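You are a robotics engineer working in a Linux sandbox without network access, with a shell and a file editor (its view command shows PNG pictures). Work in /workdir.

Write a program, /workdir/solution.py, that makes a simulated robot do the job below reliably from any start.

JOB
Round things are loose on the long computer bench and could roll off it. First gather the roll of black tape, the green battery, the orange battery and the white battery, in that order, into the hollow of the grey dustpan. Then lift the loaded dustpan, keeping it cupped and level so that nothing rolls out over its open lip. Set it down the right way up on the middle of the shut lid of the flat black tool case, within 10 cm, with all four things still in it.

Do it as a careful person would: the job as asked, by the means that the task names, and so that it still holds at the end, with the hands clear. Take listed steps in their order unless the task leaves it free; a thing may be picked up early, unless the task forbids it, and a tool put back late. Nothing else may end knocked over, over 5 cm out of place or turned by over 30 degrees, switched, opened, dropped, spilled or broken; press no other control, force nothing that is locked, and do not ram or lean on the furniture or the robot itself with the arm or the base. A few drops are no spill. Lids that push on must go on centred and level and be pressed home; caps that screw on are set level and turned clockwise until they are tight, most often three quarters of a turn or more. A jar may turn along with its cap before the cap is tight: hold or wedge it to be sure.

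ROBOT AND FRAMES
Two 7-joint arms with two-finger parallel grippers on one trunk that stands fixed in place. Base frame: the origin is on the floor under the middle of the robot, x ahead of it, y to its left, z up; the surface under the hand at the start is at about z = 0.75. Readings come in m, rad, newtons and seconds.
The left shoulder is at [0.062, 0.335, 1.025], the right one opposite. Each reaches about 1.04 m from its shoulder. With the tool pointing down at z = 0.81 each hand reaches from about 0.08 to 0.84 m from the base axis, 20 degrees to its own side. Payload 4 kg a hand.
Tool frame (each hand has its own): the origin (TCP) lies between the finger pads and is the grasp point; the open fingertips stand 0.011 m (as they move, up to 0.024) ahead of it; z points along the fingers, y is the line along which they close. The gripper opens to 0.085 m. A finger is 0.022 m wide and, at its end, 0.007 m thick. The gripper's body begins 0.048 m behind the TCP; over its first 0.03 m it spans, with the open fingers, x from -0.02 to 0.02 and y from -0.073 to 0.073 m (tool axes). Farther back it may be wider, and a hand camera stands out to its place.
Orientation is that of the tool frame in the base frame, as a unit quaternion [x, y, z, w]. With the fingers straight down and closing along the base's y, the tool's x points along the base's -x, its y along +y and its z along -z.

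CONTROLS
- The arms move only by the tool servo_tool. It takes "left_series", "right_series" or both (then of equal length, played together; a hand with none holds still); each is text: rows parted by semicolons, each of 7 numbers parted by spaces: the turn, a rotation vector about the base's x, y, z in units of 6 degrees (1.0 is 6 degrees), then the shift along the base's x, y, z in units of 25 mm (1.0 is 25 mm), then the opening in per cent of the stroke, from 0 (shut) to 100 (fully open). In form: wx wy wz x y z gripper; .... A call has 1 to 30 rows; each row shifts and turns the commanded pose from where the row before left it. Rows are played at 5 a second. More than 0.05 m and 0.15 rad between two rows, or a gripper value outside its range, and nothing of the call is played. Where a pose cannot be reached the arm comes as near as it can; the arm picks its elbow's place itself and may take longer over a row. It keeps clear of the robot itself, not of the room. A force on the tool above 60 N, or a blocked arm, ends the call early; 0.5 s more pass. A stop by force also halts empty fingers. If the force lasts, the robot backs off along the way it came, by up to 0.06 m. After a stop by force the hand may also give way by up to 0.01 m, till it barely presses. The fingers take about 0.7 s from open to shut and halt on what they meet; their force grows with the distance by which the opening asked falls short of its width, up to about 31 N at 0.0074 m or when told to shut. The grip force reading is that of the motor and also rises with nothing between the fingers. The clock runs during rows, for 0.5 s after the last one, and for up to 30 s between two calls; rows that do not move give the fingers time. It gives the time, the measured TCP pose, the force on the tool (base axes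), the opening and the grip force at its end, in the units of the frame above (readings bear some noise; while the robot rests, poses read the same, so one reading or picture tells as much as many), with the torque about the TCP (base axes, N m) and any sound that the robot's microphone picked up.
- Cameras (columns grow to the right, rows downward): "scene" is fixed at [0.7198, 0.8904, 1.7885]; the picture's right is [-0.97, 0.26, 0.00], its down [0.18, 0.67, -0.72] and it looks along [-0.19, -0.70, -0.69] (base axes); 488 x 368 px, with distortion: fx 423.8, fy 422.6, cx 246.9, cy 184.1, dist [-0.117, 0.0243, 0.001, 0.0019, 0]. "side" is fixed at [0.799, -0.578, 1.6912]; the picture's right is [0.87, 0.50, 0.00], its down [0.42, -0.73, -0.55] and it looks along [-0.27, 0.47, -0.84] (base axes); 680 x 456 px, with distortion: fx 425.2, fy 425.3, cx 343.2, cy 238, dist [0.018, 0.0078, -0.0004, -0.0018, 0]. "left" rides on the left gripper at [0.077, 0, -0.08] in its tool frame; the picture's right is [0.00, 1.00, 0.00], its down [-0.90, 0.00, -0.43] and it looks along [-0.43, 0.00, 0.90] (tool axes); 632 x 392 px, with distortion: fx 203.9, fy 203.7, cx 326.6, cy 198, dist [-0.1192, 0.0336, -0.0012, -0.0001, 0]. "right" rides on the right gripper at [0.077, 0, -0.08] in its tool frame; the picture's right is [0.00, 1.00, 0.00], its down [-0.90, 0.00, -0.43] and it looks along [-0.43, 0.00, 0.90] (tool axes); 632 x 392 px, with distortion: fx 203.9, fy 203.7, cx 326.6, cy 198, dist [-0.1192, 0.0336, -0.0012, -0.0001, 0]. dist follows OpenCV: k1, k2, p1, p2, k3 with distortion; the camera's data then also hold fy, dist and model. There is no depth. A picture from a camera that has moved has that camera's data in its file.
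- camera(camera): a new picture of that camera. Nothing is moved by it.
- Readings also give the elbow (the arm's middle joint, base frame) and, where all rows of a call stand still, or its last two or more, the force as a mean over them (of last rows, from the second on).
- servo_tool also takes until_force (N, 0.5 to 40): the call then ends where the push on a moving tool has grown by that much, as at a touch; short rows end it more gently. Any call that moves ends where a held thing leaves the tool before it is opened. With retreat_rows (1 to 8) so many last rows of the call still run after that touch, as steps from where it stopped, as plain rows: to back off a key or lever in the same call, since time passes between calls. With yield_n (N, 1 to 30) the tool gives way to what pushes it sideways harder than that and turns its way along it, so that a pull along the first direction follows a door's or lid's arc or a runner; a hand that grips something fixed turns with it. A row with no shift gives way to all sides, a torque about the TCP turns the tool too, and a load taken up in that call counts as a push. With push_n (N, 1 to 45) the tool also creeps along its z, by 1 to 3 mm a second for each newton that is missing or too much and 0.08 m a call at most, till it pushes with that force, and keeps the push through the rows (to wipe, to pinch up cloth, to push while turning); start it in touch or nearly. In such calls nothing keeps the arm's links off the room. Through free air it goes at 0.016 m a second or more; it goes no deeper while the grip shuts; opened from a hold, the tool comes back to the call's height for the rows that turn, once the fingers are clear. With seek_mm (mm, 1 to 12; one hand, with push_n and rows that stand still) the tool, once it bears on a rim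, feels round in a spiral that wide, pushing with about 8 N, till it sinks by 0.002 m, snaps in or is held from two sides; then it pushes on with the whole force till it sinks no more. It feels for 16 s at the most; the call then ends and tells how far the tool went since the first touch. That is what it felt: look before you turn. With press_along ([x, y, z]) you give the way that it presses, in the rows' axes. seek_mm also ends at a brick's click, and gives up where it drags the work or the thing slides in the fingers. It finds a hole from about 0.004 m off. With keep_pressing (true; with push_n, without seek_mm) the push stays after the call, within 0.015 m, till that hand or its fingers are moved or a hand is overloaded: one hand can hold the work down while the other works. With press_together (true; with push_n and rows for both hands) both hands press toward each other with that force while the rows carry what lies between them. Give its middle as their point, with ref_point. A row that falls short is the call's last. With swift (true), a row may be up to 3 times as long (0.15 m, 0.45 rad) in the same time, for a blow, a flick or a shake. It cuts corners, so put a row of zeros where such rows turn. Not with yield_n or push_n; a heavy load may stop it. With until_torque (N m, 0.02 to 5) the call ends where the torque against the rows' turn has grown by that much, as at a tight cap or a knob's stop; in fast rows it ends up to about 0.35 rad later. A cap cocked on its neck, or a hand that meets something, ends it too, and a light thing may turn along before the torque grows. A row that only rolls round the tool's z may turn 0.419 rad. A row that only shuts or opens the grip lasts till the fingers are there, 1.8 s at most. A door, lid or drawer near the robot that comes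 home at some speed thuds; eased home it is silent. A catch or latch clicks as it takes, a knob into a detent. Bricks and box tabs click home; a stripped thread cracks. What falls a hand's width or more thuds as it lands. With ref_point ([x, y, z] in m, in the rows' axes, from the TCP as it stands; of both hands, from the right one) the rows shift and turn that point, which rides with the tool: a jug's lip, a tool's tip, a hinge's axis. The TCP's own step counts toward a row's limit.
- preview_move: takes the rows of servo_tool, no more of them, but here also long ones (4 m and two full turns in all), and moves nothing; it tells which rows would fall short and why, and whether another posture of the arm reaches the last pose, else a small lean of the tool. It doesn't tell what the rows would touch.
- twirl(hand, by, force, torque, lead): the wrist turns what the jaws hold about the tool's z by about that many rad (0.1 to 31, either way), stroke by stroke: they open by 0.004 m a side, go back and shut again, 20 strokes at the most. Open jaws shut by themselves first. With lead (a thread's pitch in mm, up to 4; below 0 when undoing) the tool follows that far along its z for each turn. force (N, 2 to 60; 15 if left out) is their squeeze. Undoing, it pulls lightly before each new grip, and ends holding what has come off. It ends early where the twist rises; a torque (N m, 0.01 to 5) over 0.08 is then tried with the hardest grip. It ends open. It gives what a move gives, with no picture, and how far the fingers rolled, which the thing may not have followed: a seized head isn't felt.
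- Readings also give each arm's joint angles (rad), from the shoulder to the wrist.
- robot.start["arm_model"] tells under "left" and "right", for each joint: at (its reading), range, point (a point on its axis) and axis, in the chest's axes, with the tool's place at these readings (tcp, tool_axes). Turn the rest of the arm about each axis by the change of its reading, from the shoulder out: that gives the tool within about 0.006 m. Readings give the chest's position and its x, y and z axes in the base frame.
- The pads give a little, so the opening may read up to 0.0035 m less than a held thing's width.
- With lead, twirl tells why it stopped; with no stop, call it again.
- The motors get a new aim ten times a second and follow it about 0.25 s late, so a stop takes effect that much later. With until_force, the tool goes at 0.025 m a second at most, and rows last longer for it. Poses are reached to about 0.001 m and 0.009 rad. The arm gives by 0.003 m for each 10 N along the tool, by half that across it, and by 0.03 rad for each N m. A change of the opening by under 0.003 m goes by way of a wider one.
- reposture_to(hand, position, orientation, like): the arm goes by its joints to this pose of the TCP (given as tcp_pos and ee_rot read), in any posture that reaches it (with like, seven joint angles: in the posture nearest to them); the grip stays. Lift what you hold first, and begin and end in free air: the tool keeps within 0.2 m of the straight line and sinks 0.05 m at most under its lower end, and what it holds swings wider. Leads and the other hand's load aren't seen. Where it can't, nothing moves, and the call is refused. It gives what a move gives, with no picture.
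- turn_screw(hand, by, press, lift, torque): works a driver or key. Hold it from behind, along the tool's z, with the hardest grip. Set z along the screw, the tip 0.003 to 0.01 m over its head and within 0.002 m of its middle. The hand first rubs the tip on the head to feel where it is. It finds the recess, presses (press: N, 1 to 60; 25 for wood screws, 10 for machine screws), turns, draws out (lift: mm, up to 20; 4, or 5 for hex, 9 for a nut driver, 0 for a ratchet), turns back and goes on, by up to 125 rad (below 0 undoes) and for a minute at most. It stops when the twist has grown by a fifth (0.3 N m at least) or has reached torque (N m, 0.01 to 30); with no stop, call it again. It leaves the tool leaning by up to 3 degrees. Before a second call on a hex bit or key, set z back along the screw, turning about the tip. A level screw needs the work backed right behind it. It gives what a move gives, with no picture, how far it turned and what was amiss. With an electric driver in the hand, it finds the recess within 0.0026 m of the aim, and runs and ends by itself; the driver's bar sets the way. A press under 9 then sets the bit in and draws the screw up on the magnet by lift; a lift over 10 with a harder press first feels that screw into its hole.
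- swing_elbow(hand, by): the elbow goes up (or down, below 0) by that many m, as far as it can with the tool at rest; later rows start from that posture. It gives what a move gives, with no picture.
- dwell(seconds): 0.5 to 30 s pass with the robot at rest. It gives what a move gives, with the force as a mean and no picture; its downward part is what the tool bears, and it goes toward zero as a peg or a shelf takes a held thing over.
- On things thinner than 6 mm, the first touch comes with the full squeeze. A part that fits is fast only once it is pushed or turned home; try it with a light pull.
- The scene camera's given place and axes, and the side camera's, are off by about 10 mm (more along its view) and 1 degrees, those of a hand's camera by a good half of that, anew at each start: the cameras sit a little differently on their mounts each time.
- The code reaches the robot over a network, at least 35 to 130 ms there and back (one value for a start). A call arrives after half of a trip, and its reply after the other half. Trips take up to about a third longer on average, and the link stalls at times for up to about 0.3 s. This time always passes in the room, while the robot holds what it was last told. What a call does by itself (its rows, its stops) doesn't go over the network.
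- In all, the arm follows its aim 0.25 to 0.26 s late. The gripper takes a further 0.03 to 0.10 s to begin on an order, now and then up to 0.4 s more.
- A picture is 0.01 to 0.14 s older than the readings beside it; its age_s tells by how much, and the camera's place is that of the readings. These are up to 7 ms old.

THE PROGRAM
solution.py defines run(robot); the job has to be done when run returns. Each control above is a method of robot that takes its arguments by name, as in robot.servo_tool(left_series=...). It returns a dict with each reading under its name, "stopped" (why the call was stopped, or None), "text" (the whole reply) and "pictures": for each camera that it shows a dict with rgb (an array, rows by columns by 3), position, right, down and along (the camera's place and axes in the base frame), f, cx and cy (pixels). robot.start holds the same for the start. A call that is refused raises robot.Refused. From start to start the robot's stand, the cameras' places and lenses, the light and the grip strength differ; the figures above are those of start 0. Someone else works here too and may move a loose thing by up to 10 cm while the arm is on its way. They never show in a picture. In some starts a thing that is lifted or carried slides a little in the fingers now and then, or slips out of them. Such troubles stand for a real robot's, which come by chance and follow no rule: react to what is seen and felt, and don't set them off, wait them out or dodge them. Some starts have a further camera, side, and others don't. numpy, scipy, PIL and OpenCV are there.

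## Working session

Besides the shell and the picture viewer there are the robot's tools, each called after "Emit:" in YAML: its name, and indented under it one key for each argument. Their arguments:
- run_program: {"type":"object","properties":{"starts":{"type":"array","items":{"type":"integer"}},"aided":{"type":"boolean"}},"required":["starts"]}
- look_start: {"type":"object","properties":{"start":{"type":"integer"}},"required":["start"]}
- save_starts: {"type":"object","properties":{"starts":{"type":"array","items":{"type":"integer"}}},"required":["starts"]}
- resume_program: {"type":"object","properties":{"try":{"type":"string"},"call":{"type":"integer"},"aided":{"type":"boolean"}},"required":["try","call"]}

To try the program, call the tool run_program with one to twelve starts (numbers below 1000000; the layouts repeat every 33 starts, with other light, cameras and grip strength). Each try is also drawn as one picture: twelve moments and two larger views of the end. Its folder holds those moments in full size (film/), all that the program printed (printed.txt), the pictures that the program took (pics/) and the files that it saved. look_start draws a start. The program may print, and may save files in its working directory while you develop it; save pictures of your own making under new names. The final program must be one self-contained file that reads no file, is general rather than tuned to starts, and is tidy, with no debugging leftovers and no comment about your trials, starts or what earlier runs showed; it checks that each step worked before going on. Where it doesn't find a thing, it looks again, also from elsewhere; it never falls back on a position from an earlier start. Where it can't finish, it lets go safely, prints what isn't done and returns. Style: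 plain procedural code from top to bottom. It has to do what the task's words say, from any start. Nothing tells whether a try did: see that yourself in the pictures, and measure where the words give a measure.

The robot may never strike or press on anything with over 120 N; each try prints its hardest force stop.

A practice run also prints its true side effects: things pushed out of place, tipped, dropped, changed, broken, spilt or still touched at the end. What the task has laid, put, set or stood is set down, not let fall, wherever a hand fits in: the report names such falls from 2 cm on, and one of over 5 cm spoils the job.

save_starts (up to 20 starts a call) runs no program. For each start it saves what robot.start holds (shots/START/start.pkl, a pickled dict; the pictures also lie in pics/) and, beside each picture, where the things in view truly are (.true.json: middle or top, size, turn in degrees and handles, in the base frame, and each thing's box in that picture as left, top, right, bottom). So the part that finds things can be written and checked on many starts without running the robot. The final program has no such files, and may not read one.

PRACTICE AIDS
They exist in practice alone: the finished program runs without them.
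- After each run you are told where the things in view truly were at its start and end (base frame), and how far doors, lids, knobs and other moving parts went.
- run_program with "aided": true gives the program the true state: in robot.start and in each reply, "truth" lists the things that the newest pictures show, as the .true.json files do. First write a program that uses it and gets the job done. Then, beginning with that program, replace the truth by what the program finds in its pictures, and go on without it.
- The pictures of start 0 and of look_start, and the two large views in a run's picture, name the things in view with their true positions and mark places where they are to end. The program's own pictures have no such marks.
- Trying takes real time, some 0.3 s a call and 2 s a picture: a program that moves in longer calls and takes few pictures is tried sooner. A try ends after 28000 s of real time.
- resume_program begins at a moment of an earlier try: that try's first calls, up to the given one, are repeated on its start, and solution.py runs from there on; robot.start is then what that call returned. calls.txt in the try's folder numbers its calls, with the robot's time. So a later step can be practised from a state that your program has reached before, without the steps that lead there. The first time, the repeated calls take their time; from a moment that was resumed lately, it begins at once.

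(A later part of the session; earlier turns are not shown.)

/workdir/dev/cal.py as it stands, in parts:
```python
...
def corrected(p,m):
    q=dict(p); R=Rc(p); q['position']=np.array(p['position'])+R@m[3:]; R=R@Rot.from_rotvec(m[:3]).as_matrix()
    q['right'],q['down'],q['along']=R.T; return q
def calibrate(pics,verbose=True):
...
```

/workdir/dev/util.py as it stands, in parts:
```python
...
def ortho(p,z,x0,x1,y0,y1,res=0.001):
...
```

```bash
cd /workdir; python3 - <<'E'
import pickle,sys,numpy as np
np.set_printoptions(precision=1,suppress=True)
for s in (1,3,4,5,6):
    L=pickle.load(open(f'runs/004_start{s}/log.pkl','rb')); print('--',s)
    for l in L:
        h=l['cam']; p=np.array(l['state'][h+'_tcp_pos'])
        n=l['tag'][6:] if l['tag'].startswith('above') else 'dustpan' if l['tag'] in('gripped','shifted','lifted','carry','overlid') else None
        if n:
            t=[t for t in l['truth'] if t['name']==n and 'centre' in t][0]
            print('  ',l['tag'],(np.array(t['centre'])-p)*1000,t['yaw'],t['tilt'],l['state'][h+'_grasp_force'],end=';')
    print()
E
grep -A8 "shift" runs/004_start6/printed.txt | sed 's/  */ /g' | cut -c1-160 | head -12
```

```text
-- 1
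   above insulating tape [  0.    0.2 -12.5] -90.0 0 41.1;   above green cell [  0.    0.3 -18.5] -90.0 90 41.3;   above orange cell [ -2.8   0.2 -18.7] -90.0 90 41.5;   above white cell [  2.5   0.2 -21.2] -90.0 90 42.2;   gripped [58.2  0.2 -9.6] 0.0 0 41.7;   lifted [ 58.1   0.4 -10. ] 0.0 0 41.9;   carry [57.5  0.5 -9.9] 0.0 0 41.9;   carry [ 57.1   0.2 -13.9] 0.0 4 41.8;   overlid [ 57.    0.5 -13.8] 0.0 4 42.2;
-- 3
   above insulating tape [ -0.2   0.2 -11.1] -84.0 0 35.1;   above green cell [ -0.7   0.8 -20.8] -90.0 90 35.8;   above orange cell [  1.6   0.3 -19.6] -90.0 90 35.5;   above white cell [ -3.8  -0.2 -18.5] -90.0 91 35.7;   gripped [ 56.9  -0.2 -10.6] 0.0 0 35.8;   shifted [ 56.7   0.4 -10.8] 0.0 0 35.2;   gripped [ 52.5  -0.2 -40. ] 0.0 0 35.6;   lifted [ 52.3   0.3 -40.1] 0.0 0 35.3;   carry [ 48.5   0.  -47.8] 0.0 8 36.3;   carry [ 41.1  -0.9 -60.2] 0.0 21 35.2;
-- 4
   above insulating tape [ -0.7  -0.1 -15. ] -90.0 0 41.2;   above green cell [ -0.6   0.3 -17.7] -90.0 90 42.0;   above orange cell [  1.3  -0.2 -19.7] -90.0 90 41.9;   above white cell [ -0.2  -0.1 -21.1] -90.0 90 41.5;   gripped [57.3 -0.1 -9.5] 0.0 0 42.1;   lifted [57.5  0.1 -9.8] 0.0 0 41.8;   carry [56.8  0.  -9.6] 0.0 0 41.7;   carry [57.5  0.2 -9.2] 0.0 0 41.4;   overlid [57.8  0.3 -9.4] 0.0 0 41.8;
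-- 5
   above insulating tape [  0.8   0.5 -13.5] -90.0 0 28.9;   above green cell [ -2.3   0.1 -19.7] -90.0 90 28.4;   above orange cell [ -0.7  -0.1 -18.8] -90.0 90 28.6;   above white cell [  0.1  -0.3 -19.7] -90.0 90 29.1;   gripped [ 59.4   0.  -11.1] 0.0 0 29.0;   shifted [ 58.5   0.3 -16. ] 0.0 4 29.1;   gripped [56.9 -0.6 -9.1] 0.0 0 28.8;   lifted [ 56.1   0.2 -10.7] 0.0 1 28.7;   carry [ 56.8  -0.4 -11.2] 0.0 2 29.1;   carry [ 56.3   0.6 -11.2] 0.0 2 28.8;   overlid [ 56.3  -0.3 -10.7] 0.0 2 28.8;
-- 6
   above insulating tape [ -0.7   0.5 -14.1] -90.0 0 36.6;   above green cell [  0.9   0.  -18.7] -90.0 90 36.5;   above orange cell [  1.5   0.  -17.3] -90.0 90 37.1;   above white cell [  2.1   0.  -19.4] -90.0 90 36.8;   gripped [58.8  0.1 -7.6] 0.0 0 36.1;   shifted [58.1 -0.1 -7.9] 0.0 0 36.9;   gripped [ 55.6  -0.1 -39.8] 0.0 0 34.6;   lifted [ 55.9   0.5 -39.9] 0.0 0 34.0;   carry [ 56.    0.3 -41.4] 0.0 1 34.6;   carry [ 55.8  -0.1 -41.2] 0.0 1 34.0;   overlid [-47.   -3.5 -97.7] -1.0 15 30.2;
108.7 shift r [ 0.384 -0.391 0.812 -180. 0. 0. ] e [-1.8 -0.9 -1.2 0. -0.2 0.5] F [-0.3, -0.2, -3.4] M [0.03, 0.32, 0.0] w 0.0217
110.4 shift r [ 0.434 -0.391 0.817 -180. 0. 0. ] e [-1.7 -1.1 -0.5 0. -0.2 -0.1] F [0.4, 0.4, -3.7] M [0.02, 0.33, -0.01] w 0.0217
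113.8 shift r [ 0.434 -0.251 0.817 -180. 0. 0. ] e [-0.7 -1. 0.7 0. -0.2 -0.1] F [0.2, -0.1, -3.6] M [0.0, 0.34, -0.01] w 0.0217
115.2 shift r [ 0.394 -0.251 0.812 -180. 0. 0. ] e [-1.1 -0.9 -0.1 0. -0.2 -0.2] F [-0.4, 0.0, -3.7] M [0.05, 0.33, -0.01] w 0.0217
 T dustpan [0.451, -0.252, 0.804] 0.0 0
 T insulating tape [0.468, -0.267, 0.786] -90.0 1
 T green cell [0.467, -0.326, 0.783] -90.0 91
 T orange cell [0.468, -0.174, 0.783] -90.0 91
 T white cell [0.47, -0.204, 0.783] -90.0 91
 STOPPED stopped in row 10 (right hand): the force on the tool changed by as much as was asked; the commanded pose now lies on the row's line, as far along as t
118.2 r [ 0.394 -0.251 0.788 -180. 0. 0. ] e [-0.5 -0.9 1.8 -0.1 -0.1 -0.2] F [0.1, 0.5, -3.2] M [-0.01, 0.3, -0.01] w 0.0217
 dwell [0.4, 0.8, -1.1] [-0.45, 0.24, -0.01] 0.0217 37.0
```

```bash
cd /workdir; cat > /tmp/t.py <<'E'
import sys; sys.path.insert(0,'/workdir/dev')
from cal import *
np.set_printoptions(precision=4,suppress=True,linewidth=200)
A=[];B=[]
for r in ['003_start0','004_start1','004_start3','004_start4','004_start5','004_start6']:
    L=pickle.load(open(f'runs/{r}/log.pkl','rb'))
    for h in('left','right'):
        pics=[l['pic'] for l in L if l['cam']==h and l['tag']=='survey']
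        print(r,h,end=' '); m=calibrate(pics)
        for l in L:
            if l['cam']==h: l['view']=corrected(l['pic'],m)
    pickle.dump(L,open(f'runs/{r}/cal.pkl','wb'))
    o={'0':0,'1':.1,'2':.05}[str(int(r[-1])%3)]
    A.append(ortho(L[7]['view'],0.75,0.25,0.75,-0.55+o,-0.05+o,0.001)); B.append(ortho(L[6]['view'],0.828,0.62,0.95,0.065+o,0.565+o,0.001))
im=np.vstack([np.hstack(A[:3]),np.hstack(B[:3]),np.hstack(A[3:]),np.hstack(B[3:])])
cv2.imwrite('dev/a.png',im[:,:,::-1])
E
python3 /tmp/t.py
```

```text
003_start0 left matches 379 inl 136 med 0.35916731632595966 rot deg [-0.15 -0.21  0.44] t mm [ 0.  -2.9 -9.2] sd [0.15 0.07 0.15 0.57 1.74 0.81]
003_start0 right matches 298 inl 127 med 0.2109228842295458 rot deg [-0.37 -0.41  0.39] t mm [1.8 1.1 6.9] sd [0.13 0.07 0.11 0.43 0.92 0.94]
004_start1 left matches 408 inl 161 med 0.3199602753548919 rot deg [-0.55 -0.16  0.32] t mm [ 3.9 -3.7 -0.5] sd [0.08 0.05 0.16 0.33 0.63 0.85]
004_start1 right matches 432 inl 153 med 0.29729944015706866 rot deg [-0.21 -0.69  0.18] t mm [-4.6 -0.5 -0.4] sd [0.11 0.06 0.14 0.21 0.85 0.93]
004_start3 left matches 465 inl 177 med 0.36406460623581094 rot deg [ 0.05 -0.88  0.32] t mm [  1.3   0.4 -11.5] sd [0.13 0.06 0.18 0.39 1.7  1.09]
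004_start3 right matches 436 inl 161 med 0.2681304334114316 rot deg [ 0.01 -0.21 -0.01] t mm [ 4.1 -3.4  1.8] sd [0.11 0.06 0.12 0.38 0.93 0.98]
004_start4 left matches 460 inl 154 med 0.3662539391414589 rot deg [-0.39 -0.71  0.08] t mm [-1.2  9.9 -2.8] sd [0.12 0.06 0.21 0.39 1.47 1.29]
004_start4 right matches 391 inl 140 med 0.3753457408203203 rot deg [ 1.09 -0.21  0.21] t mm [0.6 7.3 4. ] sd [0.12 0.06 0.17 0.21 0.83 1.14]
004_start5 left matches 426 inl 150 med 0.3472442493524056 rot deg [-1.34 -0.16 -0.24] t mm [ 4.  -6.3 11.2] sd [0.07 0.06 0.22 0.28 1.06 1.35]
004_start5 right matches 351 inl 132 med 0.38707747580268426 rot deg [0.04 0.19 0.61] t mm [-0.4  6.5  8. ] sd [0.11 0.07 0.15 0.36 0.77 1.12]
004_start6 left matches 404 inl 144 med 0.3097524578044233 rot deg [ 0.31 -0.46 -0.02] t mm [-2.   7.5 -0.6] sd [0.09 0.06 0.19 0.36 0.96 1.2 ]
004_start6 right matches 427 inl 193 med 0.2927121555898124 rot deg [-0.2   0.16  0.11] t mm [-2.6 -3.3 -3.1] sd [0.13 0.08 0.12 0.53 1.07 0.98]Traceback (most recent call last):
  File "/tmp/t.py", line 15, in <module>
    im=np.vstack([np.hstack(A[:3]),np.hstack(B[:3]),np.hstack(A[3:]),np.hstack(B[3:])])
    return _nx.concatenate(arrs, 0, dtype=dtype, casting=casting)
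           ~~~~~~~~~~~~~~~^^^^^^^^^^^^^^^^^^^^^^^^^^^^^^^^^^^^^^^
ValueError: all the input array dimensions except for the concatenation axis must match exactly, but along dimension 1, the array at index 0 has size 1501 and the array at index 1 has size 1500
```

View /workdir/dev/a.png

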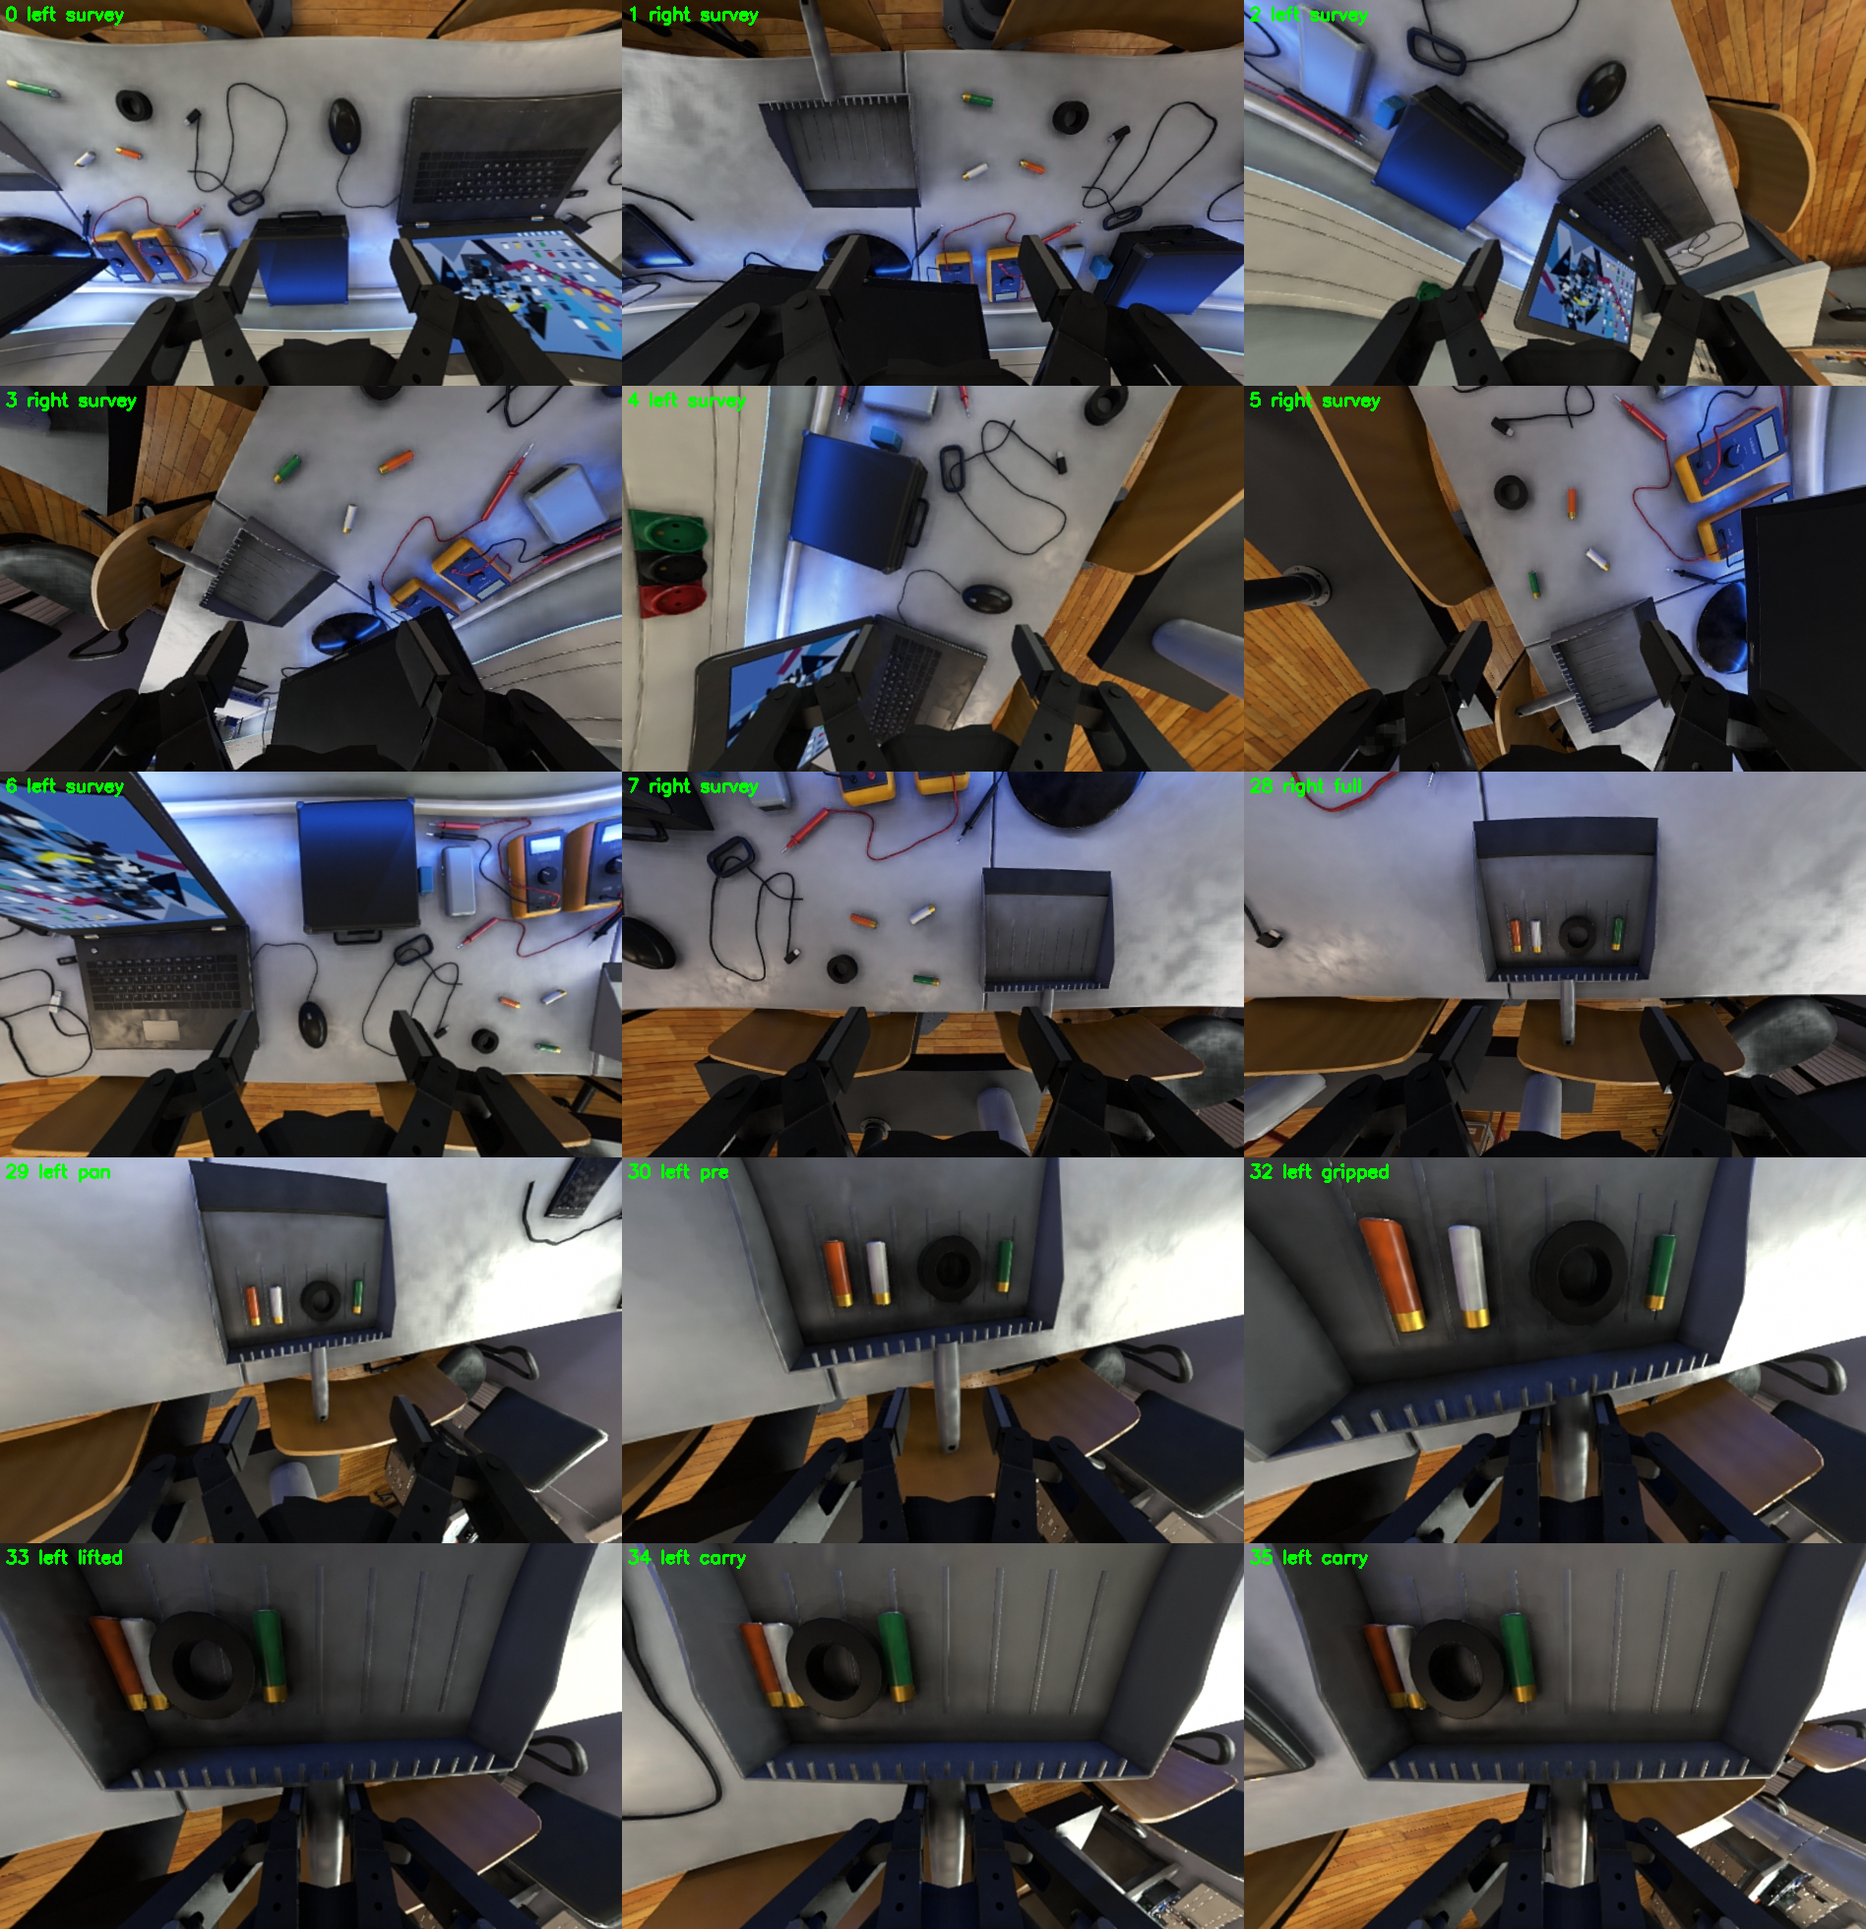

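```bash
cd /workdir; cat > dev/v1.py <<'E'
import itertools
import cv2
import numpy as np
from scipy.optimize import least_squares
from scipy.spatial.transform import Rotation

BENCH = 0.75

def make_view(picture, mount):
    axes = np.array([picture["right"], picture["down"], picture["along"]], float).T
    view = dict(picture)
    view["position"] = np.array(picture["position"], float) + axes @ mount[3:]
    view["axes"] = axes @ Rotation.from_rotvec(mount[:3]).as_matrix()
    view["log"] = np.log(picture["rgb"].astype(np.float32) + 12)
    return view

def project(view, points):
    local = (points - view["position"]) @ view["axes"]
    depth = np.maximum(local[..., 2], 1e-3)
    x, y = np.clip(local[..., 0] / depth, -2, 2), np.clip(local[..., 1] / depth, -2, 2)
    k1, k2, p1, p2, k3 = view["dist"][:5]
    r2 = x * x + y * y
    gain = 1 + r2 * (k1 + r2 * (k2 + r2 * k3))
    u = view["f"] * (x * gain + 2 * p1 * x * y + p2 * (r2 + 2 * x * x)) + view["cx"]
    v = view["fy"] * (y * gain + p1 * (r2 + 2 * y * y) + 2 * p2 * x * y) + view["cy"]
    seen = (local[..., 2] > 0.02) & (abs(x) < 1.4) & (y < 0.16) & (v > 2) & (u > 2) & (u < view["rgb"].shape[1] - 3)
    return np.stack([u, v], -1).astype(np.float32), seen

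def grid(region, step, z):
    x0, x1, y0, y1 = region
    x, y = np.meshgrid(np.arange(x0, x1, step), np.arange(y0, y1, step), indexing="ij")
    return np.stack([x, y, np.full_like(x, z)], -1)

def sample(image, pixels):
    return cv2.remap(image, pixels[..., 0], pixels[..., 1], cv2.INTER_LINEAR, borderMode=cv2.BORDER_REPLICATE)

def plan(view, points):
    pixels, seen = project(view, points)
    return sample(view["log"], pixels), seen

def calibrate(pictures, region, prior=0.004, verbose=False):
    step = 0.0015
    points = grid(region, step, BENCH + 0.005)
    spread = np.array([0.01] * 3 + [0.006] * 3)
    mount = np.zeros(6)
    axes = [make_view(p, np.zeros(6))["axes"] for p in pictures]
    places = [np.array(p["position"]) for p in pictures]
    for window, levels in ((21, 2), (13, 0), (11, 0)):
        views = [make_view(p, mount) for p in pictures]
        plans, masks = [], []
        for view in views:
            image, seen = plan(view, points)
            grey = image.mean(2)
            detail = cv2.GaussianBlur(grey, (0, 0), 0.8) - cv2.GaussianBlur(grey, (0, 0), 6)
            plans.append(np.clip(128 + 150 * detail, 0, 255).astype(np.uint8))
            masks.append(cv2.erode(seen.astype(np.uint8), np.ones((15, 15), np.uint8)))
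        pairs = []
        for i, j in itertools.permutations(range(len(views)), 2):
            a = cv2.goodFeaturesToTrack(plans[i], 200, 0.02, 6, mask=masks[i] & masks[j], blockSize=7)
            if a is None:
                continue
            options = dict(winSize=(window, window), maxLevel=levels)
            b, found, error = cv2.calcOpticalFlowPyrLK(plans[i], plans[j], a, None, **options)
            back, _, _ = cv2.calcOpticalFlowPyrLK(plans[j], plans[i], b, None, **options)
            good = (found[:, 0] > 0) & (np.linalg.norm(back - a, axis=2)[:, 0] < 0.5) & (error[:, 0] < 14)
            rays = [(points[0, 0] + np.c_[p[good, 0, ::-1] * step, np.zeros(good.sum())] - views[k]["position"]) @ views[k]["axes"]
                    for k, p in ((i, a), (j, b))]
            pairs.append((i, j, *rays))
        def mismatch(m):
            turn = Rotation.from_rotvec(m[:3]).as_matrix()
            across, heights = [], []
            for i, j, a, b in pairs:
                a, b = a @ (axes[i] @ turn).T, b @ (axes[j] @ turn).T
                p, q = places[i] + axes[i] @ m[3:], places[j] + axes[j] @ m[3:]
                a, b = a / -a[:, 2:], b / -b[:, 2:]
                gap = (p + a * (p[2] - BENCH - 0.004) - q - b * (q[2] - BENCH - 0.004))[:, :2]
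                along = (a - b)[:, :2]
                size = np.linalg.norm(along, axis=1) + 1e-6
                across.append((gap[:, 0] * along[:, 1] - gap[:, 1] * along[:, 0]) / size)
                heights.append((gap * along).sum(1) / size ** 2)
            return np.concatenate(across) / 0.0005, np.concatenate(heights) / prior
        fit = least_squares(lambda m: np.r_[(*mismatch(m), m / spread)], mount, loss="cauchy", x_scale=spread,
                            f_scale=4 if levels else 1)
        mount = fit.x
    e, hh = mismatch(mount)
    if verbose: print('n',len(e),'inl',(abs(e)<1.5).sum(),'med',np.median(abs(e)).round(2),'h',np.percentile(hh*prior*1e3,[10,30,50,70,90]).round(1),'rot',np.degrees(mount[:3]).round(2),'t',(mount[3:]*1e3).round(1))
    return mount, (abs(e) < 1.5).sum()

STEP = 0.0015
COLOURS = ("green", "orange", "white")

def ramp(value, low, high):
    return np.clip((value - low) / (high - low), 0, 1)

def likeness(view, points):
    image, seen = plan(view, points)
    coarse = np.clip(image[::3, ::3] * 72 - 178, 0, 255).astype(np.uint8)
    ground = (cv2.medianBlur(coarse, 25).astype(np.float32) + 178.5) / 72
    ground = cv2.resize(cv2.GaussianBlur(ground, (0, 0), 1.5), image.shape[1::-1])
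    r, g, b = np.moveaxis(image - ground, 2, 0)
    gold = ramp(np.minimum(r, g) - b, 0.15, 0.45) * ramp(r - g, 0.65, 0.4) * ramp(r - g, -0.1, 0.05)
    maps = {
        "green": ramp(g - np.maximum(r, b - 0.15), 0.1, 0.35),
        "orange": ramp(r - g, 0.25, 0.5) * ramp(g - b, -0.15, 0.05),
        "white": ramp(np.minimum(np.minimum(r, g), b + 0.05), -0.05, 0.12),
        "gold": gold,
        "tape": ramp(-(r + g + b) / 3, 0.25, 0.6),
    }
    return {name: (m * seen).astype(np.float32) for name, m in maps.items()}, seen

def mean_kernel(mask):
    return (mask / mask.sum()).astype(np.float32)

def box(u, v, u0, u1, half):
    return ramp(u, u0 - STEP / 2, u0 + STEP / 2) * ramp(u, u1 + STEP / 2, u1 - STEP / 2) * ramp(abs(v), half + STEP / 2, half - STEP / 2)

def find_thing(view, name, region, floor=BENCH):
    margin = 0.06
    points = grid(np.add(region, [-margin, margin, -margin, margin]), STEP, floor + (0.0095 if name == "tape" else 0.007))
    maps, seen = likeness(view, points)
    x, y = np.meshgrid(*[np.arange(-30, 31) * STEP] * 2, indexing="ij")
    if name == "tape":
        radius = np.hypot(x, y)
        ring = cv2.filter2D(maps[name], -1, mean_kernel((radius > 0.017) & (radius < 0.028)))
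        around = cv2.filter2D(maps[name], -1, mean_kernel((radius > 0.029) & (radius < 0.044)))
        scores = [ring - 1.5 * around]
        reach = 41
    else:
        scores = []
        for angle in np.radians(np.arange(0, 360, 6)):
            u, v = x * np.cos(angle) + y * np.sin(angle), y * np.cos(angle) - x * np.sin(angle)
            body, cap = box(u, v, -0.025, 0.012, 0.007), box(u, v, 0.013, 0.025, 0.007)
            around = np.clip(box(u, v, -0.032, 0.032, 0.014) - box(u, v, -0.025, 0.025, 0.007), 0, 1)
            coat = cv2.filter2D(maps[name], -1, mean_kernel(body) - mean_kernel(around))
            tip = cv2.filter2D(maps["gold"], -1, mean_kernel(cap) - mean_kernel(around))
            scores.append(np.sqrt(np.maximum(coat, 0) * np.maximum(tip, 0)))
        reach = 25
    valid = cv2.erode(seen.astype(np.uint8), cv2.getStructuringElement(cv2.MORPH_ELLIPSE, (reach, reach)))
    cut = round(margin / STEP)
    scores = (np.array(scores) * valid)[:, cut:-cut, cut:-cut]
    k, i, j = np.unravel_index(scores.argmax(), scores.shape)
    return points[i + cut, j + cut], 6.0 * k, scores[k, i, j], scores.max(0), maps
E
cat > /tmp/t.py <<'E'
import sys,pickle,time; sys.path.insert(0,'/workdir/dev')
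from v1 import *
np.set_printoptions(precision=1,suppress=True,linewidth=200)
TN={'tape':'insulating tape','green':'green cell','orange':'orange cell','white':'white cell'}
for r in ['003_start0','004_start1','004_start3','004_start4','004_start5','004_start6']:
    L=pickle.load(open(f'runs/{r}/log.pkl','rb')); print(r)
    for h,reg in(('left',(0.34,0.72,-0.1,0.75)),('right',(0.34,0.72,-0.6,0.35))):
        pics=[l['pic'] for l in L if l['cam']==h and l['tag']=='survey']
        t=time.time(); m,n=calibrate(pics,reg,verbose=True)
        for l in L:
            if l['cam']==h: l['mount']=m
    pickle.dump(L,open(f'runs/{r}/cal.pkl','wb'))
    for l in L:
        for n,tn in TN.items():
            if l is L[7] or l['tag']=='over '+tn:
                v=make_view(l['pic'],l['mount']); t=[t for t in l['truth'] if t['name']==tn][0]; c=np.array(t['centre'])
                reg=(0.35,0.72,-0.6,0.3) if l is L[7] else (c[0]-.05,c[0]+.05,c[1]-.05,c[1]+.05)
                p,a,s,S,maps=find_thing(v,n,reg)
                i,j=np.unravel_index(S.argmax(),S.shape); S[max(0,i-25):i+25,max(0,j-25):j+25]=0
                print('  ',l['tag'][:4],n[:2],(p-c)[:2]*1e3,int((a-t['yaw'])%180-90) if n!='tape' else '','%.2f/%.2f'%(s,S.max()),end=';')
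        if l is L[7]: print()
    print()
E
time python3 /tmp/t.py
```

```text
003_start0
n 658 inl 407 med 1.04 h [-6.3 -1.9  6.7 12.3 14.6] rot [-0.4 -0.1  0.1] t [ -0.7  -5.4 -11. ]
n 348 inl 254 med 0.68 h [-4.7 -2.   0.6  5.  12.4] rot [-0.4 -0.4  0.3] t [1.9 0.9 6.6]
   surv ta [-2.   1.5]  0.71/0.48;   surv gr [-2. -0.] -2 0.76/0.01;   surv or [-1.5  1.5] 2 0.84/0.30;   surv wh [-3.  -1.5] 0 0.67/0.52;
   over ta [-0.5 -3.5]  0.84/-0.00;   over gr [-2.  -3.5] -2 0.78/0.00;   over or [-2. -2.] 2 0.81/0.00;   over wh [-2. -2.] 0 0.61/0.33;
004_start1
n 471 inl 296 med 0.99 h [-4.1 -1.7  0.5  3.8 15.4] rot [-0.3 -0.2  0.5] t [ 4.4  0.1 -0.3]
n 306 inl 211 med 0.9 h [-6.5 -3.1  0.3  4.7  9.4] rot [-0.1 -0.5  0.1] t [-5.9 -0.2 -0.3]
   surv ta [-2.  5.]  0.66/0.44;   surv gr [-0.5  2. ] -2 0.73/0.01;   surv or [0. 2.] 2 0.81/0.32;   surv wh [-3.   0.5] 0 0.75/0.53;
   over ta [-5. -2.]  0.80/0.02;   over gr [-2.  -3.5] -2 0.78/0.00;   over or [-2.  -3.5] 2 0.79/0.00;   over wh [-0.5 -2. ] 0 0.66/0.01;
004_start3
n 551 inl 310 med 1.32 h [-4.5 -1.7  2.  12.8 16.1] rot [ 0.1 -0.7 -0.1] t [  0.7   1.1 -11.1]
n 347 inl 221 med 0.99 h [-7.5 -2.7  0.3  3.7 10.3] rot [-0.2 -0.2  0.2] t [ 3.9 -4.8  2. ]
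   surv ta [-0.5  1.5]  0.73/0.51;   surv gr [-0.5 -1.5] -2 0.70/0.02;   surv or [ 0. -0.] 2 0.82/0.29;   surv wh [-1.5 -1.5] 0 0.67/0.49;
   over ta [-3.5 -2. ]  0.79/0.03;   over gr [-0.5 -3.5] -2 0.77/0.00;   over or [-0.5 -3.5] -4 0.81/0.00;   over wh [-0.5 -3.5] 0 0.62/0.00;
004_start4
n 458 inl 300 med 0.94 h [-5.  -2.   0.3  2.9 16.8] rot [-0.3 -0.7 -0.1] t [-0.7  8.8 -0.8]
n 286 inl 182 med 1.03 h [-8.7 -3.7  0.   3.7 11.5] rot [ 0.8 -0.2  0.3] t [0.1 4.5 5.6]
   surv ta [-0.5  5. ]  0.66/0.44;   surv gr [1. 2.] -2 0.73/0.01;   surv or [1.5 3.5] 2 0.79/0.34;   surv wh [-1.5  0.5] 0 0.74/0.53;
   over ta [-2.  1.]  0.83/0.04;   over gr [-0.5 -2. ] -2 0.78/0.00;   over or [ 1.  -0.5] -4 0.77/0.00;   over wh [ 1.  -0.5] 0 0.62/0.00;
004_start5
n 396 inl 261 med 1.0 h [-4.2 -1.6  0.9  3.7 17.3] rot [-0.5  0.1 -0.3] t [ 2.1  2.2 10.6]
n 341 inl 198 med 1.17 h [-7.1 -2.3  0.5  4.2 11.3] rot [-0.3 -0.   0.6] t [1.1 2.4 6.9]
   surv ta [-2.   2.5]  0.69/0.44;   surv gr [-0.5 -0.5] -2 0.75/0.00;   surv or [0. 1.] 2 0.82/0.28;   surv wh [-3.  -0.5] 0 0.73/0.41;
   over ta [-5.  -0.5]  0.81/0.01;   over gr [-2.  -3.5] -2 0.80/0.00;   over or [-2.  -3.5] 2 0.79/0.00;   over wh [-2.  -3.5] 6 0.60/0.11;
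004_start6
n 538 inl 360 med 0.92 h [-4.8 -1.7  1.6 13.4 16.6] rot [ 0.1 -0.3 -0.3] t [-3.  6. -1.]
n 351 inl 220 med 1.05 h [-7.3 -2.5  0.6  4.2 11.2] rot [-0.3  0.1  0.1] t [-1.6 -4.  -4. ]
   surv ta [-0.5  6. ]  0.74/0.49;   surv gr [-0.5  1.5] -2 0.72/0.00;   surv or [1.5 4.5] 2 0.82/0.22;   surv wh [-1.5  1.5] 0 0.59/0.43;
   over ta [-5.  1.]  0.78/0.02;   over gr [-0.5 -2. ] -2 0.75/0.00;   over or [-0.5 -2. ] 2 0.81/0.00;   over wh [ 1. -2.] 0 0.55/0.00;
real	0m29.755s
user	0m28.565s
sys	0m1.788s
```

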